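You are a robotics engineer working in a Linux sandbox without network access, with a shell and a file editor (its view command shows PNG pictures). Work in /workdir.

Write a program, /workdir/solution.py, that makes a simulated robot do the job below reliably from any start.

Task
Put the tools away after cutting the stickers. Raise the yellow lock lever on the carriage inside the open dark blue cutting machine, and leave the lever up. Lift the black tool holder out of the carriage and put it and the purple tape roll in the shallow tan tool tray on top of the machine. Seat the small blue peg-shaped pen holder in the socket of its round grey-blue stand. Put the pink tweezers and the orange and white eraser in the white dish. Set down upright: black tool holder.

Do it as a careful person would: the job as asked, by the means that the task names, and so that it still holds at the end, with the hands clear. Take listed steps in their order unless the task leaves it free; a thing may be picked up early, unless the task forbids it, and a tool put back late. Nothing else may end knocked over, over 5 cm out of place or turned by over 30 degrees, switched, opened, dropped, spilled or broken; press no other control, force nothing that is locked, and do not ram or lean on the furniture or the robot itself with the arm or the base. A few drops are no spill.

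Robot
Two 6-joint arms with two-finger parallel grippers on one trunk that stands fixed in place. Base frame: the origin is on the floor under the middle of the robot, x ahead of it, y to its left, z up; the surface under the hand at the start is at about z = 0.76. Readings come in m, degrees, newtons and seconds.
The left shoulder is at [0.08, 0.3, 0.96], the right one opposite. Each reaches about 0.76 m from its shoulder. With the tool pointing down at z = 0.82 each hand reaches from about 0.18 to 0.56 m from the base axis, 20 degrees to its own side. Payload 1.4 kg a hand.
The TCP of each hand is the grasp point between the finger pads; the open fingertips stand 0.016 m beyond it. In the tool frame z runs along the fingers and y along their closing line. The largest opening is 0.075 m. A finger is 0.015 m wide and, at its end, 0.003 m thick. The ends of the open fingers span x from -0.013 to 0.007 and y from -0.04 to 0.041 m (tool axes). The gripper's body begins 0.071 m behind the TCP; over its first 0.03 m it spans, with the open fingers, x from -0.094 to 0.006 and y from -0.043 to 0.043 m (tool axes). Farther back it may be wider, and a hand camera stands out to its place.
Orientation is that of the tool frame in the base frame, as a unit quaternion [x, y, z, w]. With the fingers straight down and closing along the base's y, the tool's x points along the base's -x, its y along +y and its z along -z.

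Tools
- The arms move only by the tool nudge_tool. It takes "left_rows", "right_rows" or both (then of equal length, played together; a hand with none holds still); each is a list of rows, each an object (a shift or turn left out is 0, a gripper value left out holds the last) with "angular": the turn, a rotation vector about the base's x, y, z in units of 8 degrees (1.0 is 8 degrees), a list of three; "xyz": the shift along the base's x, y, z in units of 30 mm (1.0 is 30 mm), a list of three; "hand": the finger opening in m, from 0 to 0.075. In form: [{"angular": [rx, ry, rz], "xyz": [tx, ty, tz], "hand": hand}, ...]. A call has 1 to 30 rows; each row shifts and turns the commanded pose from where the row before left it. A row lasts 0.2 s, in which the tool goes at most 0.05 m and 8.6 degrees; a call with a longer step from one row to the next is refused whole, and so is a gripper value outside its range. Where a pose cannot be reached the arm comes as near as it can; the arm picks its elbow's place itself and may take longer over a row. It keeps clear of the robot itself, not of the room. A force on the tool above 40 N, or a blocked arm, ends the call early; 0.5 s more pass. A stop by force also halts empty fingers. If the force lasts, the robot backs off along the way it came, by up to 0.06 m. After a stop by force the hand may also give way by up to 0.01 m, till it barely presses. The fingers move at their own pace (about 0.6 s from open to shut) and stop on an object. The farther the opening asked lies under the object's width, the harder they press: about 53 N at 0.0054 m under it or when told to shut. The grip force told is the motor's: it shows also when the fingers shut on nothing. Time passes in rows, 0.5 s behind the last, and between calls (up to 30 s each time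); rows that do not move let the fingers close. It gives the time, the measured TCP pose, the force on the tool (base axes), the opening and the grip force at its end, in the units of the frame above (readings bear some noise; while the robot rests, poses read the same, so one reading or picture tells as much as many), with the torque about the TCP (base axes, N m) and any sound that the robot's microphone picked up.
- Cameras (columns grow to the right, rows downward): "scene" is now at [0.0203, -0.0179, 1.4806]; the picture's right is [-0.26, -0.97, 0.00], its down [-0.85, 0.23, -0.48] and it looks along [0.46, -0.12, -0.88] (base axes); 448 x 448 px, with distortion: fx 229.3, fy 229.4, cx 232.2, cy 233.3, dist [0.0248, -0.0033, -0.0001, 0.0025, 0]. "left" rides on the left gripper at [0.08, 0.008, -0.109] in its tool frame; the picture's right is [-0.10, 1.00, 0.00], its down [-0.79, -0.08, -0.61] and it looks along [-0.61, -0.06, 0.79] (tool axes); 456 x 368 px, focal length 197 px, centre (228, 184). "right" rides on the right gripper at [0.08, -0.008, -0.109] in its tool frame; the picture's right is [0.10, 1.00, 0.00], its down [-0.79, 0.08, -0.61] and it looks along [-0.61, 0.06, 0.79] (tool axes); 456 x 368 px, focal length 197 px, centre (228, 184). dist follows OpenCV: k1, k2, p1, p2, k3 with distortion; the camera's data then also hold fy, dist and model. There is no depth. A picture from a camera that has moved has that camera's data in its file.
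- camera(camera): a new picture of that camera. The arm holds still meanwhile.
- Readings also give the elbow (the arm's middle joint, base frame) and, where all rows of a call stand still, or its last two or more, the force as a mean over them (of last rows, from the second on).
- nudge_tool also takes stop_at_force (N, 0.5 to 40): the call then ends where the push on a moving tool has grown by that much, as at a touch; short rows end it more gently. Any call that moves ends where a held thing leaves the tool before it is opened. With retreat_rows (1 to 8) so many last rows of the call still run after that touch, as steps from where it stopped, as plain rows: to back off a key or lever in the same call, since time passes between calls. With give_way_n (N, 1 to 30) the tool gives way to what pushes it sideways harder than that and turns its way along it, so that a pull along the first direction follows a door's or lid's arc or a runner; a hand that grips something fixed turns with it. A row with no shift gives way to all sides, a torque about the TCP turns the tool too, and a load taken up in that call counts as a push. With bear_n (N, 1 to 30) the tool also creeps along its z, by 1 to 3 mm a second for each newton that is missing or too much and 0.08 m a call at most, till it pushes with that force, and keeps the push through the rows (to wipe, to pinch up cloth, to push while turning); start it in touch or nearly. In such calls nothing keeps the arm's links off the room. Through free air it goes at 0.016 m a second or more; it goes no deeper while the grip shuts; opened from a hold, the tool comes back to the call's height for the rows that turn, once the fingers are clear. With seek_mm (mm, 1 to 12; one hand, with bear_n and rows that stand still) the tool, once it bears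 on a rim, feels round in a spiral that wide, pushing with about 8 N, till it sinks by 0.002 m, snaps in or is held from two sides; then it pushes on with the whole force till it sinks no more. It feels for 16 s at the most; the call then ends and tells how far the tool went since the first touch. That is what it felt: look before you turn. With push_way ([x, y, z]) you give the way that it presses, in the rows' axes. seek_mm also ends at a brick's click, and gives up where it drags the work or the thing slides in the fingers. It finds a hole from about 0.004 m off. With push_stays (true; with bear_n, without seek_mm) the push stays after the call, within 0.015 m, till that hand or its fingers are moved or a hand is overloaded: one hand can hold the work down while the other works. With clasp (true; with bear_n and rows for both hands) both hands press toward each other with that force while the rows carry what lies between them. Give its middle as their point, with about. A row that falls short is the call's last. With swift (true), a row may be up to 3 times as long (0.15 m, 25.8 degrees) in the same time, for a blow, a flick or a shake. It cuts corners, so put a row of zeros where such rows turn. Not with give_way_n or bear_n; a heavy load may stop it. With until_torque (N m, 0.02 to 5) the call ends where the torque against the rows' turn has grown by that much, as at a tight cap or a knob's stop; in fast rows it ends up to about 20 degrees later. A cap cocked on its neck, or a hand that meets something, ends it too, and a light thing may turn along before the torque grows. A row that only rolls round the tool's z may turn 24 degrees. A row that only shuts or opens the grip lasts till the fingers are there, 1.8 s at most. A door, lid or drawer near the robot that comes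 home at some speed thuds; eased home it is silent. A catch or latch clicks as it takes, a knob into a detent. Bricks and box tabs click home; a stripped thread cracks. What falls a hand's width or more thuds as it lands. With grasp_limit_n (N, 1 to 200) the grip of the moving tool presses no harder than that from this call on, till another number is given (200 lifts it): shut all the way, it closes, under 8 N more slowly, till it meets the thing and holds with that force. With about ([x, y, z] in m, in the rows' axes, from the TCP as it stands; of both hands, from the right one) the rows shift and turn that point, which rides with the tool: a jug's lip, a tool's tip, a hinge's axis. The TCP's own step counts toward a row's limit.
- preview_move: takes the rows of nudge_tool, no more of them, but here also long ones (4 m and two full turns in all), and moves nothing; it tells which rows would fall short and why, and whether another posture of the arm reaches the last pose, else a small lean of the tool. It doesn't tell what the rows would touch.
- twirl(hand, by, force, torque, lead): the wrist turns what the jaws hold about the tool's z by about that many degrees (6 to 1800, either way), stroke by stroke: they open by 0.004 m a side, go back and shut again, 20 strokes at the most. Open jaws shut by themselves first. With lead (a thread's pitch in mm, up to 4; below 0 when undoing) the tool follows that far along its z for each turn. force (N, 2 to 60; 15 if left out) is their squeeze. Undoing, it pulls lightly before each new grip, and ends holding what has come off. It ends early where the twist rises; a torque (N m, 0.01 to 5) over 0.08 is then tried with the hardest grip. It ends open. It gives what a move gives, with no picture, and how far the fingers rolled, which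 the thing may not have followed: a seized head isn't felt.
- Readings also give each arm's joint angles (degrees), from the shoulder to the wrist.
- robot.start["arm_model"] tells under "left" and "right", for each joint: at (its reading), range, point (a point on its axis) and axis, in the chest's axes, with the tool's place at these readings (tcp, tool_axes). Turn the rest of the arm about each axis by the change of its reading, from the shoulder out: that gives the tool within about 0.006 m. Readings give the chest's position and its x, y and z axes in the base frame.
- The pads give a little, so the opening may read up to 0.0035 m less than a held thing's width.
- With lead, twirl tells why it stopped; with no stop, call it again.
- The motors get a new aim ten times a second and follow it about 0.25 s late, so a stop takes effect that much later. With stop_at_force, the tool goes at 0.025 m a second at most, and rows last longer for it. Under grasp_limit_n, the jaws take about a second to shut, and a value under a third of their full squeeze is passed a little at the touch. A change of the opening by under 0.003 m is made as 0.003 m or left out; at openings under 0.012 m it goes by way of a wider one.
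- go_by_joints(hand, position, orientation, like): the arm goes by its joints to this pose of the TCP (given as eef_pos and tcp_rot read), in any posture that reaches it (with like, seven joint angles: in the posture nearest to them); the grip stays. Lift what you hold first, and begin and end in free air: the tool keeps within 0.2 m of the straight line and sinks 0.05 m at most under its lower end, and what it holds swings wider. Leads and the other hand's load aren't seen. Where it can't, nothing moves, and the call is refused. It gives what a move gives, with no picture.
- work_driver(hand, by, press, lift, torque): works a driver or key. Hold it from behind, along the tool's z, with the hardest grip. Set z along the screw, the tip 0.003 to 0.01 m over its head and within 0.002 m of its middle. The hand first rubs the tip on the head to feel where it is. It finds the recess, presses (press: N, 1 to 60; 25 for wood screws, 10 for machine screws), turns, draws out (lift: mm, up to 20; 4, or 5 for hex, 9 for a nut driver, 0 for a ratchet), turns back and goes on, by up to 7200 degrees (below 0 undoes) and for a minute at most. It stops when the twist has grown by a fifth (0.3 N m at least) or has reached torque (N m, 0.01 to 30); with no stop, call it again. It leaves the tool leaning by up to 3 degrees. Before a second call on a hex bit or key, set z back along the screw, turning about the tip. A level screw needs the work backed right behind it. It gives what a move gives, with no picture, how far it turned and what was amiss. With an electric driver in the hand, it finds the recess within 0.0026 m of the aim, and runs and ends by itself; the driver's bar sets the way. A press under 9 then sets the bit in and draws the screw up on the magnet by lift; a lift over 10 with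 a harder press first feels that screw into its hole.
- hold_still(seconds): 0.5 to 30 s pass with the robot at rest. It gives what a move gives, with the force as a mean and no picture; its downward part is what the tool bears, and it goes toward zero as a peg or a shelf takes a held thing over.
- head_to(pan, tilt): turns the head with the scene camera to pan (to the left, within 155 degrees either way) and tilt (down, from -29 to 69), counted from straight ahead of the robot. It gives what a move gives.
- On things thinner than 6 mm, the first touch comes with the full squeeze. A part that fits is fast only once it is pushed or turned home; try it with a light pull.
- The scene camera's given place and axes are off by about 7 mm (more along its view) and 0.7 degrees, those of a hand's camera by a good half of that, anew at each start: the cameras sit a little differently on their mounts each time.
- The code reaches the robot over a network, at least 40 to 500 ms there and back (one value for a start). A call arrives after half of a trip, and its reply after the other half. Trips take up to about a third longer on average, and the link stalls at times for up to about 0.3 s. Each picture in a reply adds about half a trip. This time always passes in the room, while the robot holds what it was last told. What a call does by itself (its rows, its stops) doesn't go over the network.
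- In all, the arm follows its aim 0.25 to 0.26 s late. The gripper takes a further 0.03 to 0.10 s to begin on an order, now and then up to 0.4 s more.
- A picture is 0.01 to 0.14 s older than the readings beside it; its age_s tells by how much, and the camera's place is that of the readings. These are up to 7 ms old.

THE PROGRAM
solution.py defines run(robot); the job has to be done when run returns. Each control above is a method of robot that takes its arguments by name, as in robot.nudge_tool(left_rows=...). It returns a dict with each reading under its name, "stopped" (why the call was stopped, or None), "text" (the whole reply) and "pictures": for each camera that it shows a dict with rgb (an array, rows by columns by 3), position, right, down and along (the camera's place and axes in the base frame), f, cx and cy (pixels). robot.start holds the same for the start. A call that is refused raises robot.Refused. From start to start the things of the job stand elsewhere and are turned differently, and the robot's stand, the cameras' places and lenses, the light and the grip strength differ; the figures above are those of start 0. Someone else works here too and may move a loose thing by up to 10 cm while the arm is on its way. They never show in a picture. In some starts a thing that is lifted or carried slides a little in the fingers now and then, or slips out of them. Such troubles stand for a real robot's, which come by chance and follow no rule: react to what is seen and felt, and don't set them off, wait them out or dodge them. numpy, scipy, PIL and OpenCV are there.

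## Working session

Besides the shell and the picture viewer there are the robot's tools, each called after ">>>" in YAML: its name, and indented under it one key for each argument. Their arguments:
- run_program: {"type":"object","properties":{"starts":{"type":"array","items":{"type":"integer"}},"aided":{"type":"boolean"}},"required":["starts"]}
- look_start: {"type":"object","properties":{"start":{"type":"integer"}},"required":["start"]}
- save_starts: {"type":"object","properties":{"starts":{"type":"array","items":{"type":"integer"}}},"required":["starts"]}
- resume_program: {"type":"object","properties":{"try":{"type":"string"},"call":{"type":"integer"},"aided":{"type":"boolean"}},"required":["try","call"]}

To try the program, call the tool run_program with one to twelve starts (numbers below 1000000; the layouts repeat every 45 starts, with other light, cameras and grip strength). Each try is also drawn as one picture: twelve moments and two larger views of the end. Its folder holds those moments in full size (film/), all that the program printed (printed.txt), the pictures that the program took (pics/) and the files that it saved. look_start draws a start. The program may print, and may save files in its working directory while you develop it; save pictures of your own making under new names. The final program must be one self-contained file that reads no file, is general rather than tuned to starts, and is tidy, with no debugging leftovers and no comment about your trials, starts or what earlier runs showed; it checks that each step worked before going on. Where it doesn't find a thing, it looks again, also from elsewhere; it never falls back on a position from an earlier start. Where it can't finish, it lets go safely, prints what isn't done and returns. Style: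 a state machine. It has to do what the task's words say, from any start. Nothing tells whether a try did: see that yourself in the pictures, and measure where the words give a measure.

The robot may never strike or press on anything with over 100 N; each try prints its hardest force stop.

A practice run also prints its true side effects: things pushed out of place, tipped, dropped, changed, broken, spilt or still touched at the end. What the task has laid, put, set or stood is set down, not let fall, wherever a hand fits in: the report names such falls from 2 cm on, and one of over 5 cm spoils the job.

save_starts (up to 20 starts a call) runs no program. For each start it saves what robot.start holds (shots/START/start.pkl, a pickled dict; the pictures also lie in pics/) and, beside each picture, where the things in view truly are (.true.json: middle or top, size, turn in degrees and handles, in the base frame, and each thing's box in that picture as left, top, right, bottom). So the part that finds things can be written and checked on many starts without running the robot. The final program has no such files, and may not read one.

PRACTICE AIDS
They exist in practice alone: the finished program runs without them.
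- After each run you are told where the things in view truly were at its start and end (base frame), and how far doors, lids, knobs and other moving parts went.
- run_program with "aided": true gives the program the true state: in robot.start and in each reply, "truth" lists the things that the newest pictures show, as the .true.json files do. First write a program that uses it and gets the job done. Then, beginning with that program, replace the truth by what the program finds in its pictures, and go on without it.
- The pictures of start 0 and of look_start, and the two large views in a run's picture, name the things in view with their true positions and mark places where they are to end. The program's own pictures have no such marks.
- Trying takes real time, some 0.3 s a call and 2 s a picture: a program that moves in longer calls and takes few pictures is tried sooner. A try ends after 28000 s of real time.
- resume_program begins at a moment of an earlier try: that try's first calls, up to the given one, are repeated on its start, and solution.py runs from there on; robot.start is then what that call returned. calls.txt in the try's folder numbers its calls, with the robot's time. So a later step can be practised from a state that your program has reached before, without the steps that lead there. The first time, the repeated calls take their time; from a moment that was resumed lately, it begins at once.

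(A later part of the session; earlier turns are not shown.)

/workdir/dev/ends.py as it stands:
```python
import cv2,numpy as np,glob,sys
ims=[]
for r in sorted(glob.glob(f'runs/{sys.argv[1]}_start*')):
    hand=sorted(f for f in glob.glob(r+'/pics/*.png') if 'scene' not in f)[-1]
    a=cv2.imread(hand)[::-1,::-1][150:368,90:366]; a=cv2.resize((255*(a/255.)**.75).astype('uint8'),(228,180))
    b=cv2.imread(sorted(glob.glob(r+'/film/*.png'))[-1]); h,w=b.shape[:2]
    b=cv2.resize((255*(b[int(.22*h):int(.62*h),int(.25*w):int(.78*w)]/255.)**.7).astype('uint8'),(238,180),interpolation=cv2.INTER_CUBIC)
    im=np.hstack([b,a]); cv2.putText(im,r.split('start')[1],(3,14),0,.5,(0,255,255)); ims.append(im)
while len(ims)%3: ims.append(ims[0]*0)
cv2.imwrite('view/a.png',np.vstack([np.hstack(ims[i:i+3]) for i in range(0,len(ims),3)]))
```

>>> run_program:
  starts: [216,217,218,219,220,221,222,223,224,225,226,227]

```text
start 216: the program ran to its end; ended at 433 s after 202 calls; force stops 0; side effects: none; picture: runs/051_start216/film.png
truly, at the start (base frame, m): washi tape middle [0.494, 0.395, 0.767], turned 17.0 degrees; plotter tool tray top [0.703, 0.15, 0.886], turned -90.0 degrees; holder lock lever middle [0.628, 0.046, 0.84], turned to 0.0 degrees (shut 0.0, open 75.0); contour holder middle [0.629, 0.06, 0.829], turned -90.0 degrees; pen holder middle [0.302, 0.288, 0.785], turned -118.0 degrees; holder stand top [0.39, 0.15, 0.764], turned -90.0 degrees; craft tweezers middle [0.352, -0.143, 0.761], turned 15.0 degrees; sorting dish middle [0.45, -0.367, 0.781], turned -132.0 degrees; eraser middle [0.318, -0.206, 0.766], turned 166.0 degrees; tweezer leg middle [0.345, -0.144, 0.765], turned to -0.0 degrees (shut 0.0, open 3.0); notebook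 cover middle [0.662, -0.408, 0.772], turned to -0.0 degrees (shut 0.0, open 180.0); flowered notebook middle [0.662, -0.408, 0.765], turned -104.0 degrees; home key middle [0.671, -0.132, 0.91], slid to -0.0 (shut 0.0, open 0.002); data lead connector middle [0.607, 0.614, 0.764], turned 117.0 degrees; start key middle [0.671, -0.09, 0.91], slid to -0.0 (shut 0.0, open 0.002); feed key middle [0.671, -0.048, 0.91], slid to -0.0 (shut 0.0, open 0.002)
truly, at the end (base frame, m): washi tape middle [0.699, 0.118, 0.893], turned 26.0 degrees; plotter tool tray top [0.703, 0.15, 0.886], turned -90.0 degrees; holder lock lever middle [0.638, 0.032, 0.84], turned to 75.0 degrees (shut 0.0, open 75.0); contour holder middle [0.703, 0.219, 0.911], turned -89.0 degrees; pen holder middle [0.389, 0.15, 0.789], turned -88.0 degrees; holder stand top [0.389, 0.15, 0.764], turned -88.0 degrees; craft tweezers middle [0.448, -0.396, 0.796], turned 39.0 degrees; sorting dish middle [0.45, -0.367, 0.781], turned -132.0 degrees; eraser middle [0.44, -0.359, 0.778], turned -138.0 degrees; tweezer leg middle [0.439, -0.398, 0.797], turned to -0.0 degrees (shut 0.0, open 3.0)
truly, parts that move: holder lock lever turns from 0 (shut) to 75 (open) degrees: 0 at the start, 0 to 75 on the way, 75 at the end; tweezer leg turns from 0 (shut) to 3 (open) degrees: -0 at the start, -0 to 0.7 on the way, -0 at the end; notebook cover turns from 0 (shut) to 180 (open) degrees: -0 at the start, -0 to -0 on the way, -0 at the end; home key slides from 0 (shut) to 2 (open) mm: -0 at the start, -0 to -0 on the way, -0 at the end; start key slides from 0 (shut) to 2 (open) mm: -0 at the start, -0 to -0 on the way, -0 at the end; feed key slides from 0 (shut) to 2 (open) mm: -0 at the start, -0 to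 -0 on the way, -0 at the end; plotter front cover turns from 0 (shut) to 120 (open) degrees: 119.6 at the start, 119.6 to 119.6 on the way, 119.6 at the end; plotter control panel turns from 12 (shut) to 62 (open) degrees: 12 at the start, 12 to 12 on the way, 12 at the end

start 217: the program ran to its end; ended at 369 s after 203 calls; force stops 0; side effects: none; picture: runs/051_start217/film.png
truly, at the start (base frame, m): washi tape middle [0.61, 0.397, 0.767], turned -120.0 degrees; plotter tool tray top [0.753, 0.1, 0.886], turned -90.0 degrees; holder lock lever middle [0.678, -0.004, 0.84], turned to 0.0 degrees (shut 0.0, open 75.0); contour holder middle [0.679, 0.01, 0.829], turned -90.0 degrees; pen holder middle [0.372, 0.242, 0.785], turned -93.0 degrees; holder stand top [0.44, 0.1, 0.764], turned -90.0 degrees; craft tweezers middle [0.377, -0.217, 0.761], turned 30.0 degrees; sorting dish middle [0.512, -0.363, 0.781], turned 152.0 degrees; eraser middle [0.373, -0.391, 0.766], turned 22.0 degrees; tweezer leg middle [0.371, -0.221, 0.765], turned to -0.0 degrees (shut 0.0, open 3.0); data lead connector middle [0.657, 0.564, 0.764], turned 117.0 degrees; plotter front cover middle [0.546, 0.0, 0.783], turned to 119.6 degrees (shut 0.0, open 120.0); notebook cover middle [0.712, -0.458, 0.772], turned to -0.0 degrees (shut 0.0, open 180.0); flowered notebook middle [0.712, -0.458, 0.765], turned -104.0 degrees; feed key middle [0.721, -0.098, 0.91], slid to -0.0 (shut 0.0, open 0.002); plotter control panel middle [0.753, -0.126, 0.911], turned to 12.0 degrees (shut 12.0, open 62.0)
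truly, at the end (base frame, m): washi tape middle [0.752, 0.07, 0.893], turned -110.0 degrees; plotter tool tray top [0.753, 0.1, 0.886], turned -90.0 degrees; holder lock lever middle [0.688, -0.02, 0.84], turned to 75.0 degrees (shut 0.0, open 75.0); contour holder middle [0.751, 0.171, 0.911], turned -97.0 degrees; pen holder middle [0.441, 0.099, 0.789], turned -93.0 degrees; holder stand top [0.441, 0.099, 0.764], turned -90.0 degrees; craft tweezers middle [0.502, -0.386, 0.795], turned 23.0 degrees; sorting dish middle [0.512, -0.363, 0.781], turned 151.0 degrees; eraser middle [0.504, -0.348, 0.779], turned 30.0 degrees; tweezer leg middle [0.493, -0.385, 0.797], turned to -0.0 degrees (shut 0.0, open 3.0)
truly, parts that move: holder lock lever turns from 0 (shut) to 75 (open) degrees: 0 at the start, 0 to 75 on the way, 75 at the end; tweezer leg turns from 0 (shut) to 3 (open) degrees: -0 at the start, -0 to -0 on the way, -0 at the end; plotter front cover turns from 0 (shut) to 120 (open) degrees: 119.6 at the start, 119.6 to 119.6 on the way, 119.6 at the end; notebook cover turns from 0 (shut) to 180 (open) degrees: -0 at the start, -0 to -0 on the way, -0 at the end; feed key slides from 0 (shut) to 2 (open) mm: -0 at the start, -0 to -0 on the way, -0 at the end; plotter control panel turns from 12 (shut) to 62 (open) degrees: 12 at the start, 12 to 12 on the way, 12 at the end; home key slides from 0 (shut) to 2 (open) mm: -0 at the start, -0 to -0 on the way, -0 at the end; start key slides from 0 (shut) to 2 (open) mm: -0 at the start, -0 to -0 on the way, -0 at the end

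start 218: the program ran to its end; ended at 473 s after 212 calls; force stops 0; side effects: none; picture: runs/051_start218/film.png
truly, at the start (base frame, m): washi tape middle [0.308, 0.314, 0.767], turned 18.0 degrees; plotter tool tray top [0.703, 0.1, 0.886], turned -90.0 degrees; holder lock lever middle [0.628, -0.004, 0.84], turned to 0.0 degrees (shut 0.0, open 75.0); contour holder middle [0.629, 0.01, 0.829], turned -90.0 degrees; pen holder middle [0.361, 0.175, 0.785], turned -107.0 degrees; holder stand top [0.39, 0.1, 0.764], turned -90.0 degrees; craft tweezers middle [0.306, -0.187, 0.761], turned -15.0 degrees; sorting dish middle [0.485, -0.379, 0.781], turned -67.0 degrees; eraser middle [0.343, -0.46, 0.766], turned 140.0 degrees; tweezer leg middle [0.299, -0.185, 0.765], turned to -0.0 degrees (shut 0.0, open 3.0); holder stand middle [0.39, 0.1, 0.775], turned -90.0 degrees; plotter front cover middle [0.496, 0.0, 0.783], turned to 119.6 degrees (shut 0.0, open 120.0); notebook cover middle [0.662, -0.458, 0.772], turned to -0.0 degrees (shut 0.0, open 180.0); feed key middle [0.671, -0.098, 0.91], slid to -0.0 (shut 0.0, open 0.002); data lead middle [0.685, 0.469, 0.763]; plotter control panel middle [0.703, -0.126, 0.911], turned to 12.0 degrees (shut 12.0, open 62.0)
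truly, at the end (base frame, m): washi tape middle [0.704, 0.069, 0.893], turned 57.0 degrees; plotter tool tray top [0.703, 0.1, 0.886], turned -90.0 degrees; holder lock lever middle [0.638, -0.018, 0.84], turned to 74.9 degrees (shut 0.0, open 75.0); contour holder middle [0.705, 0.168, 0.911], turned -128.0 degrees; pen holder middle [0.392, 0.099, 0.789], turned -107.0 degrees; holder stand top [0.392, 0.099, 0.764], turned -89.0 degrees; craft tweezers middle [0.474, -0.403, 0.795], turned 27.0 degrees; sorting dish middle [0.485, -0.379, 0.781], turned -67.0 degrees; eraser middle [0.48, -0.369, 0.777], turned -153.0 degrees; tweezer leg middle [0.466, -0.402, 0.797], turned to -0.0 degrees (shut 0.0, open 3.0)
truly, parts that move: holder lock lever turns from 0 (shut) to 75 (open) degrees: 0 at the start, 0 to 75 on the way, 74.9 at the end; tweezer leg turns from 0 (shut) to 3 (open) degrees: -0 at the start, -0 to 1.6 on the way, -0 at the end; plotter front cover turns from 0 (shut) to 120 (open) degrees: 119.6 at the start, 119.6 to 119.6 on the way, 119.6 at the end; notebook cover turns from 0 (shut) to 180 (open) degrees: -0 at the start, -0 to -0 on the way, -0 at the end; feed key slides from 0 (shut) to 2 (open) mm: -0 at the start, -0 to -0 on the way, -0 at the end; plotter control panel turns from 12 (shut) to 62 (open) degrees: 12 at the start, 12 to 12 on the way, 12 at the end; plotter carriage slides from -52 (shut) to 252 (open) mm: 90 at the start, 90 to 90.7 on the way, 90.4 at the end; power key slides from 0 (shut) to 2 (open) mm: -0 at the start, -0 to -0 on the way, -0 at the end
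Setback: someone has moved the tweezers

start 219: the program ran to its end; ended at 377 s after 193 calls; force stops 0; side effects: none; picture: runs/051_start219/film.png
truly, at the start (base frame, m): washi tape middle [0.28, 0.226, 0.767], turned -71.0 degrees; plotter tool tray top [0.653, 0.1, 0.886], turned -90.0 degrees; holder lock lever middle [0.578, -0.004, 0.84], turned to 0.0 degrees (shut 0.0, open 75.0); contour holder middle [0.579, 0.01, 0.829], turned -90.0 degrees; pen holder middle [0.383, 0.258, 0.785], turned 28.0 degrees; holder stand top [0.34, 0.1, 0.764], turned -90.0 degrees; craft tweezers middle [0.282, -0.118, 0.761], turned -74.0 degrees; sorting dish middle [0.392, -0.304, 0.781], turned 141.0 degrees; eraser middle [0.25, -0.395, 0.766], turned 160.0 degrees; holder stand middle [0.34, 0.1, 0.775], turned -90.0 degrees; tweezer leg middle [0.28, -0.111, 0.765], turned to -0.0 degrees (shut 0.0, open 3.0); start key middle [0.621, -0.14, 0.91], slid to -0.0 (shut 0.0, open 0.002); notebook cover middle [0.612, -0.458, 0.772], turned to -0.0 degrees (shut 0.0, open 180.0); flowered notebook middle [0.612, -0.458, 0.765], turned -104.0 degrees; feed key middle [0.621, -0.098, 0.91], slid to -0.0 (shut 0.0, open 0.002); plotter control panel middle [0.653, -0.126, 0.911], turned to 12.0 degrees (shut 12.0, open 62.0)
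truly, at the end (base frame, m): washi tape middle [0.653, 0.071, 0.893], turned -32.0 degrees; plotter tool tray top [0.653, 0.1, 0.886], turned -90.0 degrees; holder lock lever middle [0.588, -0.018, 0.84], turned to 75.0 degrees (shut 0.0, open 75.0); contour holder middle [0.651, 0.17, 0.911], turned -128.0 degrees; pen holder middle [0.342, 0.099, 0.789], turned 47.0 degrees; holder stand top [0.342, 0.099, 0.764], turned -89.0 degrees; craft tweezers middle [0.408, -0.282, 0.793], turned -148.0 degrees; sorting dish middle [0.392, -0.303, 0.781], turned 139.0 degrees; eraser middle [0.395, -0.31, 0.776], turned -152.0 degrees; tweezer leg middle [0.413, -0.279, 0.799], turned to -0.0 degrees (shut 0.0, open 3.0)
truly, parts that move: holder lock lever turns from 0 (shut) to 75 (open) degrees: 0 at the start, 0 to 75 on the way, 75 at the end; tweezer leg turns from 0 (shut) to 3 (open) degrees: -0 at the start, -0 to -0 on the way, -0 at the end; start key slides from 0 (shut) to 2 (open) mm: -0 at the start, -0 to -0 on the way, -0 at the end; notebook cover turns from 0 (shut) to 180 (open) degrees: -0 at the start, -0 to -0 on the way, -0 at the end; feed key slides from 0 (shut) to 2 (open) mm: -0 at the start, -0 to -0 on the way, -0 at the end; plotter control panel turns from 12 (shut) to 62 (open) degrees: 12 at the start, 12 to 12 on the way, 12 at the end; plotter front cover turns from 0 (shut) to 120 (open) degrees: 119.6 at the start, 119.6 to 119.6 on the way, 119.6 at the end; power key slides from 0 (shut) to 2 (open) mm: -0 at the start, -0 to -0 on the way, -0 at the end

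start 220: the program ran to its end; ended at 395 s after 198 calls; force stops 0; side effects: none; picture: runs/051_start220/film.png
truly, at the start (base frame, m): washi tape middle [0.424, 0.271, 0.767], turned -61.0 degrees; plotter tool tray top [0.703, 0.05, 0.886], turned -90.0 degrees; holder lock lever middle [0.628, -0.054, 0.84], turned to 0.0 degrees (shut 0.0, open 75.0); contour holder middle [0.629, -0.04, 0.829], turned -90.0 degrees; pen holder middle [0.336, 0.125, 0.785], turned 93.0 degrees; holder stand top [0.39, 0.05, 0.764], turned -90.0 degrees; craft tweezers middle [0.365, -0.309, 0.761], turned -92.0 degrees; sorting dish middle [0.427, -0.515, 0.781], turned 127.0 degrees; eraser middle [0.284, -0.336, 0.766], turned 87.0 degrees; tweezer leg middle [0.366, -0.302, 0.765], turned to -0.0 degrees (shut 0.0, open 3.0); holder stand middle [0.39, 0.05, 0.775], turned -90.0 degrees; plotter front cover middle [0.496, -0.05, 0.783], turned to 119.6 degrees (shut 0.0, open 120.0); data lead connector middle [0.607, 0.514, 0.764], turned 117.0 degrees; plotter control panel middle [0.703, -0.176, 0.911], turned to 12.0 degrees (shut 12.0, open 62.0); data lead middle [0.685, 0.419, 0.763]; notebook cover middle [0.662, -0.508, 0.772], turned to -0.0 degrees (shut 0.0, open 180.0)
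truly, at the end (base frame, m): washi tape middle [0.697, 0.017, 0.893], turned -42.0 degrees; plotter tool tray top [0.703, 0.05, 0.886], turned -90.0 degrees; holder lock lever middle [0.638, -0.068, 0.84], turned to 75.0 degrees (shut 0.0, open 75.0); contour holder middle [0.704, 0.119, 0.911], turned -88.0 degrees; pen holder middle [0.39, 0.049, 0.789], turned 102.0 degrees; holder stand top [0.39, 0.049, 0.764], turned -89.0 degrees; craft tweezers middle [0.446, -0.495, 0.793], turned -160.0 degrees; sorting dish middle [0.427, -0.514, 0.781], turned 126.0 degrees; eraser middle [0.432, -0.527, 0.778], turned 24.0 degrees; tweezer leg middle [0.452, -0.493, 0.799], turned to -0.0 degrees (shut 0.0, open 3.0)
truly, parts that move: holder lock lever turns from 0 (shut) to 75 (open) degrees: 0 at the start, 0 to 75 on the way, 75 at the end; tweezer leg turns from 0 (shut) to 3 (open) degrees: -0 at the start, -0 to 0.4 on the way, -0 at the end; plotter front cover turns from 0 (shut) to 120 (open) degrees: 119.6 at the start, 119.6 to 119.6 on the way, 119.6 at the end; plotter control panel turns from 12 (shut) to 62 (open) degrees: 12 at the start, 12 to 12 on the way, 12 at the end; notebook cover turns from 0 (shut) to 180 (open) degrees: -0 at the start, -0 to -0 on the way, -0 at the end; plotter carriage slides from -52 (shut) to 252 (open) mm: 90 at the start, 90 to 90.6 on the way, 90.5 at the end; power key slides from 0 (shut) to 2 (open) mm: -0 at the start, -0 to -0 on the way, -0 at the end; home key slides from 0 (shut) to 2 (open) mm: -0 at the start, -0 to -0 on the way, -0 at the end

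start 221: the program ran to its end; ended at 440 s after 204 calls; force stops 0; side effects: none; picture: runs/051_start221/film.png
truly, at the start (base frame, m): washi tape middle [0.513, 0.392, 0.767], turned -64.0 degrees; plotter tool tray top [0.753, 0.1, 0.886], turned -90.0 degrees; holder lock lever middle [0.678, -0.004, 0.84], turned to 0.0 degrees (shut 0.0, open 75.0); contour holder middle [0.679, 0.01, 0.829], turned -90.0 degrees; pen holder middle [0.37, 0.276, 0.785], turned 83.0 degrees; holder stand top [0.44, 0.1, 0.764], turned -90.0 degrees; craft tweezers middle [0.414, -0.051, 0.761], turned -17.0 degrees; sorting dish middle [0.514, -0.404, 0.781], turned -90.0 degrees; eraser middle [0.395, -0.312, 0.766], turned -56.0 degrees; tweezer leg middle [0.406, -0.049, 0.765], turned to -0.0 degrees (shut 0.0, open 3.0); plotter front cover middle [0.546, 0.0, 0.783], turned to 119.6 degrees (shut 0.0, open 120.0); data lead connector middle [0.657, 0.564, 0.764], turned 117.0 degrees; notebook cover middle [0.712, -0.458, 0.772], turned to -0.0 degrees (shut 0.0, open 180.0); plotter control panel middle [0.753, -0.126, 0.911], turned to 12.0 degrees (shut 12.0, open 62.0); holder stand middle [0.44, 0.1, 0.775], turned -90.0 degrees; blank card middle [0.665, 0.765, 0.761], its own corners [[0.574, 0.825, 0.76], [0.578, 0.698, 0.76], [0.756, 0.705, 0.76], [0.752, 0.832, 0.76]], 100% lying open
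truly, at the end (base frame, m): washi tape middle [0.751, 0.071, 0.893], turned -51.0 degrees; plotter tool tray top [0.753, 0.1, 0.886], turned -90.0 degrees; holder lock lever middle [0.688, -0.017, 0.84], turned to 75.0 degrees (shut 0.0, open 75.0); contour holder middle [0.749, 0.171, 0.911], turned -90.0 degrees; pen holder middle [0.441, 0.1, 0.789], turned 83.0 degrees; holder stand top [0.441, 0.1, 0.764], turned -90.0 degrees; craft tweezers middle [0.484, -0.397, 0.791], turned 18.0 degrees; sorting dish middle [0.514, -0.404, 0.781], turned -90.0 degrees; eraser middle [0.521, -0.415, 0.777], turned 29.0 degrees; tweezer leg middle [0.479, -0.399, 0.798], turned to -0.0 degrees (shut 0.0, open 3.0)
truly, parts that move: holder lock lever turns from 0 (shut) to 75 (open) degrees: 0 at the start, 0 to 75 on the way, 75 at the end; tweezer leg turns from 0 (shut) to 3 (open) degrees: -0 at the start, -0 to 0.9 on the way, -0 at the end; plotter front cover turns from 0 (shut) to 120 (open) degrees: 119.6 at the start, 119.6 to 119.6 on the way, 119.6 at the end; notebook cover turns from 0 (shut) to 180 (open) degrees: -0 at the start, -0 to -0 on the way, -0 at the end; plotter control panel turns from 12 (shut) to 62 (open) degrees: 12 at the start, 12 to 12 on the way, 12 at the end; plotter carriage slides from -52 (shut) to 252 (open) mm: 90 at the start, 89.3 to 90.6 on the way, 89.3 at the end; feed key slides from 0 (shut) to 2 (open) mm: -0 at the start, -0 to -0 on the way, -0 at the end; home key slides from 0 (shut) to 2 (open) mm: -0 at the start, -0 to -0 on the way, -0 at the end

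start 222: the program ran to its end; ended at 453 s after 196 calls; force stops 0; side effects: none; picture: runs/051_start222/film.png
truly, at the start (base frame, m): washi tape middle [0.456, 0.449, 0.767], turned -86.0 degrees; plotter tool tray top [0.703, 0.15, 0.886], turned -90.0 degrees; holder lock lever middle [0.628, 0.046, 0.84], turned to 0.0 degrees (shut 0.0, open 75.0); contour holder middle [0.629, 0.06, 0.829], turned -90.0 degrees; pen holder middle [0.327, 0.165, 0.785], turned 124.0 degrees; holder stand top [0.39, 0.15, 0.764], turned -90.0 degrees; craft tweezers middle [0.337, -0.141, 0.761], turned -112.0 degrees; sorting dish middle [0.493, -0.308, 0.781], turned 103.0 degrees; eraser middle [0.309, -0.308, 0.766], turned 147.0 degrees; tweezer leg middle [0.34, -0.134, 0.765], turned to -0.0 degrees (shut 0.0, open 3.0); notebook cover middle [0.662, -0.408, 0.772], turned to -0.0 degrees (shut 0.0, open 180.0); flowered notebook middle [0.662, -0.408, 0.765], turned -104.0 degrees; data lead connector middle [0.607, 0.614, 0.764], turned 117.0 degrees; start key middle [0.671, -0.09, 0.91], slid to -0.0 (shut 0.0, open 0.002); feed key middle [0.671, -0.048, 0.91], slid to -0.0 (shut 0.0, open 0.002); plotter front cover middle [0.496, 0.05, 0.783], turned to 119.6 degrees (shut 0.0, open 120.0)
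truly, at the end (base frame, m): washi tape middle [0.701, 0.117, 0.893], turned -72.0 degrees; plotter tool tray top [0.703, 0.15, 0.886], turned -90.0 degrees; holder lock lever middle [0.638, 0.031, 0.84], turned to 74.8 degrees (shut 0.0, open 75.0); contour holder middle [0.699, 0.221, 0.911], turned -90.0 degrees; pen holder middle [0.388, 0.153, 0.789], turned 125.0 degrees; holder stand top [0.388, 0.153, 0.764], turned -89.0 degrees; craft tweezers middle [0.463, -0.305, 0.794], turned -149.0 degrees; sorting dish middle [0.493, -0.308, 0.781], turned 103.0 degrees; eraser middle [0.503, -0.317, 0.778], turned -141.0 degrees; tweezer leg middle [0.471, -0.301, 0.796], turned to -0.0 degrees (shut 0.0, open 3.0)
truly, parts that move: holder lock lever turns from 0 (shut) to 75 (open) degrees: 0 at the start, 0 to 75 on the way, 74.8 at the end; tweezer leg turns from 0 (shut) to 3 (open) degrees: -0 at the start, -0 to 0.6 on the way, -0 at the end; notebook cover turns from 0 (shut) to 180 (open) degrees: -0 at the start, -0 to -0 on the way, -0 at the end; start key slides from 0 (shut) to 2 (open) mm: -0 at the start, -0 to -0 on the way, -0 at the end; feed key slides from 0 (shut) to 2 (open) mm: -0 at the start, -0 to -0 on the way, -0 at the end; plotter front cover turns from 0 (shut) to 120 (open) degrees: 119.6 at the start, 119.6 to 119.6 on the way, 119.6 at the end; plotter control panel turns from 12 (shut) to 62 (open) degrees: 12 at the start, 12 to 12 on the way, 12 at the end; home key slides from 0 (shut) to 2 (open) mm: -0 at the start, -0 to -0 on the way, -0 at the end

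start 223: the program ran to its end; ended at 378 s after 194 calls; force stops 0; side effects: none; picture: runs/051_start223/film.png
truly, at the start (base frame, m): washi tape middle [0.45, 0.359, 0.767], turned 122.0 degrees; plotter tool tray top [0.653, 0.1, 0.886], turned -90.0 degrees; holder lock lever middle [0.578, -0.004, 0.84], turned to 0.0 degrees (shut 0.0, open 75.0); contour holder middle [0.579, 0.01, 0.829], turned -90.0 degrees; pen holder middle [0.263, 0.225, 0.785], turned -81.0 degrees; holder stand top [0.34, 0.1, 0.764], turned -90.0 degrees; sorting dish middle [0.385, -0.464, 0.781], turned 127.0 degrees; eraser middle [0.322, -0.258, 0.766], turned -116.0 degrees; holder stand middle [0.34, 0.1, 0.775], turned -90.0 degrees; start key middle [0.621, -0.14, 0.91], slid to -0.0 (shut 0.0, open 0.002); notebook cover middle [0.612, -0.458, 0.772], turned to -0.0 degrees (shut 0.0, open 180.0); flowered notebook middle [0.612, -0.458, 0.765], turned -104.0 degrees; feed key middle [0.621, -0.098, 0.91], slid to -0.0 (shut 0.0, open 0.002); plotter control panel middle [0.653, -0.126, 0.911], turned to 12.0 degrees (shut 12.0, open 62.0); data lead middle [0.635, 0.469, 0.763]; plotter front cover middle [0.446, 0.0, 0.783], turned to 119.6 degrees (shut 0.0, open 120.0)
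truly, at the end (base frame, m): washi tape middle [0.655, 0.07, 0.893], turned 113.0 degrees; plotter tool tray top [0.653, 0.1, 0.886], turned -90.0 degrees; holder lock lever middle [0.588, -0.019, 0.84], turned to 74.8 degrees (shut 0.0, open 75.0); contour holder middle [0.651, 0.169, 0.911], turned -127.0 degrees; pen holder middle [0.339, 0.101, 0.789], turned -42.0 degrees; holder stand top [0.339, 0.102, 0.764], turned -89.0 degrees; craft tweezers middle [0.353, -0.461, 0.794], turned -154.0 degrees; sorting dish middle [0.385, -0.464, 0.781], turned 127.0 degrees; eraser middle [0.391, -0.476, 0.778], turned -139.0 degrees; tweezer leg middle [0.361, -0.458, 0.795], turned to -0.0 degrees (shut 0.0, open 3.0); data lead connector middle [0.557, 0.564, 0.764], turned 117.0 degrees
truly, parts that move: holder lock lever turns from 0 (shut) to 75 (open) degrees: 0 at the start, 0 to 75 on the way, 74.8 at the end; start key slides from 0 (shut) to 2 (open) mm: -0 at the start, -0 to -0 on the way, -0 at the end; notebook cover turns from 0 (shut) to 180 (open) degrees: -0 at the start, -0 to -0 on the way, -0 at the end; feed key slides from 0 (shut) to 2 (open) mm: -0 at the start, -0 to -0 on the way, -0 at the end; plotter control panel turns from 12 (shut) to 62 (open) degrees: 12 at the start, 12 to 12 on the way, 12 at the end; plotter front cover turns from 0 (shut) to 120 (open) degrees: 119.6 at the start, 119.6 to 119.6 on the way, 119.6 at the end; tweezer leg turns from 0 (shut) to 3 (open) degrees: -0 at the start, -0 to -0 on the way, -0 at the end; plotter carriage slides from -52 (shut) to 252 (open) mm: 90 at the start, 90 to 90.9 on the way, 90.8 at the end

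start 224: the program ran to its end; ended at 375 s after 199 calls; force stops 0; side effects: none; picture: runs/051_start224/film.png
truly, at the start (base frame, m): washi tape middle [0.339, 0.294, 0.767], turned -125.0 degrees; plotter tool tray top [0.703, 0.15, 0.886], turned -90.0 degrees; holder lock lever middle [0.628, 0.046, 0.84], turned to 0.0 degrees (shut 0.0, open 75.0); contour holder middle [0.629, 0.06, 0.829], turned -90.0 degrees; pen holder middle [0.39, 0.379, 0.785], turned -170.0 degrees; holder stand top [0.39, 0.15, 0.764], turned -90.0 degrees; craft tweezers middle [0.294, -0.074, 0.761], turned -51.0 degrees; sorting dish middle [0.455, -0.311, 0.781], turned 22.0 degrees; eraser middle [0.319, -0.39, 0.766], turned -165.0 degrees; holder stand middle [0.39, 0.15, 0.775], turned -90.0 degrees; tweezer leg middle [0.289, -0.068, 0.765], turned to -0.0 degrees (shut 0.0, open 3.0); plotter front cover middle [0.496, 0.05, 0.783], turned to 119.6 degrees (shut 0.0, open 120.0); notebook cover middle [0.662, -0.408, 0.772], turned to -0.0 degrees (shut 0.0, open 180.0); flowered notebook middle [0.662, -0.408, 0.765], turned -104.0 degrees; home key middle [0.671, -0.132, 0.91], slid to -0.0 (shut 0.0, open 0.002); start key middle [0.671, -0.09, 0.91], slid to -0.0 (shut 0.0, open 0.002)
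truly, at the end (base frame, m): washi tape middle [0.698, 0.122, 0.893], turned -97.0 degrees; plotter tool tray top [0.703, 0.15, 0.886], turned -90.0 degrees; holder lock lever middle [0.638, 0.031, 0.84], turned to 74.2 degrees (shut 0.0, open 75.0); contour holder middle [0.704, 0.219, 0.911], turned -100.0 degrees; pen holder middle [0.392, 0.149, 0.789], turned -160.0 degrees; holder stand top [0.391, 0.149, 0.764], turned -89.0 degrees; craft tweezers middle [0.464, -0.278, 0.792], turned 48.0 degrees; sorting dish middle [0.454, -0.31, 0.781], turned 18.0 degrees; eraser middle [0.463, -0.317, 0.778], turned -136.0 degrees; tweezer leg middle [0.458, -0.285, 0.793], turned to -0.0 degrees (shut 0.0, open 3.0)
truly, parts that move: holder lock lever turns from 0 (shut) to 75 (open) degrees: 0 at the start, 0 to 75 on the way, 74.2 at the end; tweezer leg turns from 0 (shut) to 3 (open) degrees: -0 at the start, -0 to 0.1 on the way, -0 at the end; plotter front cover turns from 0 (shut) to 120 (open) degrees: 119.6 at the start, 119.6 to 119.6 on the way, 119.6 at the end; notebook cover turns from 0 (shut) to 180 (open) degrees: -0 at the start, -0 to -0 on the way, -0 at the end; home key slides from 0 (shut) to 2 (open) mm: -0 at the start, -0 to -0 on the way, -0 at the end; start key slides from 0 (shut) to 2 (open) mm: -0 at the start, -0 to -0 on the way, -0 at the end; feed key slides from 0 (shut) to 2 (open) mm: -0 at the start, -0 to -0 on the way, -0 at the end; plotter control panel turns from 12 (shut) to 62 (open) degrees: 12 at the start, 12 to 12 on the way, 12 at the end

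start 225: the program ran to its end; ended at 436 s after 209 calls; force stops 0; side effects: none; picture: runs/051_start225/film.png
truly, at the start (base frame, m): washi tape middle [0.39, 0.284, 0.767], turned 60.0 degrees; plotter tool tray top [0.653, 0.0, 0.886], turned -90.0 degrees; contour holder middle [0.579, -0.09, 0.829], turned -90.0 degrees; pen holder middle [0.341, 0.179, 0.785], turned 179.0 degrees; holder stand top [0.34, 0.0, 0.764], turned -90.0 degrees; craft tweezers middle [0.389, -0.368, 0.761], turned 179.0 degrees; sorting dish middle [0.422, -0.491, 0.781], turned 41.0 degrees; eraser middle [0.253, -0.424, 0.766], turned -42.0 degrees; tweezer leg middle [0.397, -0.368, 0.765], turned to -0.0 degrees (shut 0.0, open 3.0); plotter front cover middle [0.446, -0.1, 0.783], turned to 119.6 degrees (shut 0.0, open 120.0); data lead connector middle [0.557, 0.464, 0.764], turned 117.0 degrees; plotter control panel middle [0.653, -0.226, 0.911], turned to 12.0 degrees (shut 12.0, open 62.0); data lead middle [0.635, 0.369, 0.763]; paper offcut middle [0.654, 0.35, 0.761], its own corners [[0.658, 0.379, 0.76], [0.627, 0.341, 0.76], [0.65, 0.322, 0.76], [0.682, 0.36, 0.76]], 100% lying open; plotter carriage middle [0.601, -0.091, 0.837], slid to 0.09 (shut -0.052, open 0.252); power key middle [0.682, -0.154, 0.923], slid to -0.0 (shut 0.0, open 0.002)
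truly, at the end (base frame, m): washi tape middle [0.656, 0.026, 0.893], turned 80.0 degrees; plotter tool tray top [0.653, 0.0, 0.886], turned -90.0 degrees; holder lock lever middle [0.588, -0.12, 0.84], turned to 75.0 degrees (shut 0.0, open 75.0); contour holder middle [0.653, -0.07, 0.911], turned -58.0 degrees; pen holder middle [0.342, 0.0, 0.789], turned -170.0 degrees; holder stand top [0.341, 0.0, 0.764], turned -89.0 degrees; craft tweezers middle [0.389, -0.488, 0.794], turned -149.0 degrees; sorting dish middle [0.422, -0.491, 0.781], turned 41.0 degrees; eraser middle [0.431, -0.501, 0.778], turned 43.0 degrees; tweezer leg middle [0.396, -0.485, 0.796], turned to -0.0 degrees (shut 0.0, open 3.0)
truly, parts that move: tweezer leg turns from 0 (shut) to 3 (open) degrees: -0 at the start, -0 to 1.2 on the way, -0 at the end; plotter front cover turns from 0 (shut) to 120 (open) degrees: 119.6 at the start, 119.6 to 119.6 on the way, 119.6 at the end; plotter control panel turns from 12 (shut) to 62 (open) degrees: 12 at the start, 12 to 12 on the way, 12 at the end; plotter carriage slides from -52 (shut) to 252 (open) mm: 90 at the start, 90 to 92 on the way, 92 at the end; power key slides from 0 (shut) to 2 (open) mm: -0 at the start, -0 to -0 on the way, -0 at the end; notebook cover turns from 0 (shut) to 180 (open) degrees: -0 at the start, -0 to -0 on the way, -0 at the end; home key slides from 0 (shut) to 2 (open) mm: -0 at the start, -0 to -0 on the way, -0 at the end; start key slides from 0 (shut) to 2 (open) mm: -0 at the start, -0 to -0 on the way, -0 at the end

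start 226: the program ran to its end; ended at 478 s after 220 calls; force stops 0; side effects: none; picture: runs/051_start226/film.png
truly, at the start (base frame, m): washi tape middle [0.502, 0.254, 0.767], turned 180.0 degrees; plotter tool tray top [0.753, 0.1, 0.886], turned -90.0 degrees; holder lock lever middle [0.678, -0.004, 0.84], turned to 0.0 degrees (shut 0.0, open 75.0); contour holder middle [0.679, 0.01, 0.829], turned -90.0 degrees; pen holder middle [0.506, 0.341, 0.785], turned 30.0 degrees; holder stand top [0.44, 0.1, 0.764], turned -90.0 degrees; craft tweezers middle [0.36, -0.187, 0.761], turned -96.0 degrees; sorting dish middle [0.513, -0.33, 0.781], turned 79.0 degrees; eraser middle [0.351, -0.307, 0.766], turned -121.0 degrees; tweezer leg middle [0.361, -0.18, 0.765], turned to -0.0 degrees (shut 0.0, open 3.0); holder stand middle [0.44, 0.1, 0.775], turned -90.0 degrees; plotter front cover middle [0.546, 0.0, 0.783], turned to 119.6 degrees (shut 0.0, open 120.0); start key middle [0.721, -0.14, 0.91], slid to -0.0 (shut 0.0, open 0.002); notebook cover middle [0.712, -0.458, 0.772], turned to -0.0 degrees (shut 0.0, open 180.0); feed key middle [0.721, -0.098, 0.91], slid to -0.0 (shut 0.0, open 0.002); data lead connector middle [0.657, 0.564, 0.764], turned 117.0 degrees
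truly, at the end (base frame, m): washi tape middle [0.753, 0.073, 0.893], turned -121.0 degrees; plotter tool tray top [0.753, 0.1, 0.886], turned -90.0 degrees; holder lock lever middle [0.688, -0.019, 0.84], turned to 74.7 degrees (shut 0.0, open 75.0); contour holder middle [0.748, 0.169, 0.911], turned -96.0 degrees; pen holder middle [0.441, 0.099, 0.789], turned 40.0 degrees; holder stand top [0.441, 0.099, 0.764], turned -89.0 degrees; craft tweezers middle [0.479, -0.332, 0.794], turned -150.0 degrees; sorting dish middle [0.513, -0.33, 0.781], turned 79.0 degrees; eraser middle [0.518, -0.342, 0.778], turned -152.0 degrees; tweezer leg middle [0.486, -0.328, 0.795], turned to -0.0 degrees (shut 0.0, open 3.0)
truly, parts that move: holder lock lever turns from 0 (shut) to 75 (open) degrees: 0 at the start, 0 to 75 on the way, 74.7 at the end; tweezer leg turns from 0 (shut) to 3 (open) degrees: -0 at the start, -0 to 0.4 on the way, -0 at the end; plotter front cover turns from 0 (shut) to 120 (open) degrees: 119.6 at the start, 119.6 to 119.6 on the way, 119.6 at the end; start key slides from 0 (shut) to 2 (open) mm: -0 at the start, -0 to -0 on the way, -0 at the end; notebook cover turns from 0 (shut) to 180 (open) degrees: -0 at the start, -0 to -0 on the way, -0 at the end; feed key slides from 0 (shut) to 2 (open) mm: -0 at the start, -0 to -0 on the way, -0 at the end; plotter control panel turns from 12 (shut) to 62 (open) degrees: 12 at the start, 12 to 12 on the way, 12 at the end; home key slides from 0 (shut) to 2 (open) mm: -0 at the start, -0 to -0 on the way, -0 at the end
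Setback: the lock lever is not yet at its stop

start 227: the program ran to its end; ended at 498 s after 224 calls; force stops 0; side effects: none; picture: runs/051_start227/film.png
truly, at the start (base frame, m): washi tape middle [0.334, 0.262, 0.767], turned -43.0 degrees; plotter tool tray top [0.674, 0.179, 0.886], turned -45.0 degrees; holder lock lever middle [0.695, 0.052, 0.84], turned to 0.0 degrees (shut 0.0, open 75.0); contour holder middle [0.685, 0.063, 0.829], turned -45.0 degrees; pen holder middle [0.382, 0.112, 0.772], turned 51.0 degrees; holder stand top [0.453, -0.042, 0.764], turned -45.0 degrees; craft tweezers middle [0.605, -0.303, 0.761], turned -30.0 degrees; sorting dish middle [0.82, -0.322, 0.781], turned -129.0 degrees; eraser middle [0.72, -0.436, 0.766], turned 61.0 degrees; data lead middle [0.401, 0.427, 0.763]; paper offcut middle [0.427, 0.428, 0.761], its own corners [[0.41, 0.451, 0.76], [0.414, 0.401, 0.76], [0.444, 0.404, 0.76], [0.439, 0.454, 0.76]], 100% lying open; data lead connector middle [0.278, 0.439, 0.764], turned 162.0 degrees; steel ruler middle [0.468, 0.472, 0.766], turned -129.0 degrees; gift tag middle [0.464, 0.476, 0.761], its own corners [[0.431, 0.492, 0.76], [0.461, 0.44, 0.76], [0.496, 0.46, 0.76], [0.466, 0.512, 0.76]], 100% lying open; data lead connector middle [0.337, 0.491, 0.764], turned 179.0 degrees; tweezer leg middle [0.598, -0.299, 0.765], turned to -0.0 degrees (shut 0.0, open 3.0)
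truly, at the end (base frame, m): washi tape middle [0.695, 0.156, 0.893], turned 17.0 degrees; plotter tool tray top [0.674, 0.179, 0.886], turned -45.0 degrees; holder lock lever middle [0.712, 0.049, 0.84], turned to 74.8 degrees (shut 0.0, open 75.0); contour holder middle [0.626, 0.226, 0.911], turned -82.0 degrees; pen holder middle [0.452, -0.044, 0.789], turned -168.0 degrees; holder stand top [0.452, -0.044, 0.764], turned -44.0 degrees; sorting dish middle [0.82, -0.322, 0.781], turned -129.0 degrees; eraser middle [0.825, -0.327, 0.781], turned 48.0 degrees; blank card middle [0.141, 0.587, 0.761], its own corners [[0.034, 0.565, 0.76], [0.127, 0.479, 0.76], [0.249, 0.609, 0.76], [0.156, 0.695, 0.76]], 100% lying open; data lead connector middle [0.278, 0.439, 0.764], turned 162.0 degrees; data lead connector middle [0.337, 0.491, 0.764], turned 179.0 degrees; chipboard plaque middle [0.279, 0.711, 0.761], turned -42.0 degrees; data lead middle [0.401, 0.427, 0.763]; paper offcut middle [0.427, 0.428, 0.761], its own corners [[0.41, 0.451, 0.76], [0.414, 0.401, 0.76], [0.444, 0.404, 0.76], [0.439, 0.454, 0.76]], 100% lying open; gift tag middle [0.464, 0.476, 0.761], its own corners [[0.431, 0.492, 0.76], [0.461, 0.44, 0.76], [0.496, 0.46, 0.76], [0.466, 0.512, 0.76]], 100% lying open; steel ruler middle [0.468, 0.472, 0.766], turned -129.0 degrees
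truly, parts that move: holder lock lever turns from 0 (shut) to 75 (open) degrees: 0 at the start, 0 to 75 on the way, 74.8 at the end; tweezer leg turns from 0 (shut) to 3 (open) degrees: -0 at the start, -0 to 0.1 on the way, -0 at the end; plotter front cover turns from 0 (shut) to 120 (open) degrees: 119.6 at the start, 119.6 to 119.6 on the way, 119.6 at the end; plotter carriage slides from -52 (shut) to 252 (open) mm: 90 at the start, 90 to 92.3 on the way, 91.3 at the end; plotter control panel turns from 12 (shut) to 62 (open) degrees: 12 at the start, 12 to 12 on the way, 12 at the end; feed key slides from 0 (shut) to 2 (open) mm: -0 at the start, -0 to -0 on the way, -0 at the end; notebook cover turns from 0 (shut) to 180 (open) degrees: -0 at the start, -0 to -0 on the way, -0 at the end; home key slides from 0 (shut) to 2 (open) mm: -0 at the start, -0 to -0 on the way, -0 at the end
```

```bash
cd /workdir && python dev/ends.py 051 && cp view/a.png view/b.png && python - <<'E'
import glob,cv2,numpy as np
ims=[]
for run in ('051_start227','044_start206'):
    fs=sorted(glob.glob(f'runs/{run}/pics/*.png')); hand=[f for f in fs if 'scene' not in f][-3:]
    row=[]
    for f in hand:
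        im=cv2.imread(f)[::-1,::-1].copy(); cv2.putText(im,run[-3:]+' '+f.split('/')[-1][:9],(3,14),0,.45,(0,255,255)); row.append(im)
    ims.append(np.hstack(row))
cv2.imwrite('view/a.png',np.vstack(ims))
E
```

```text
(no output)
```

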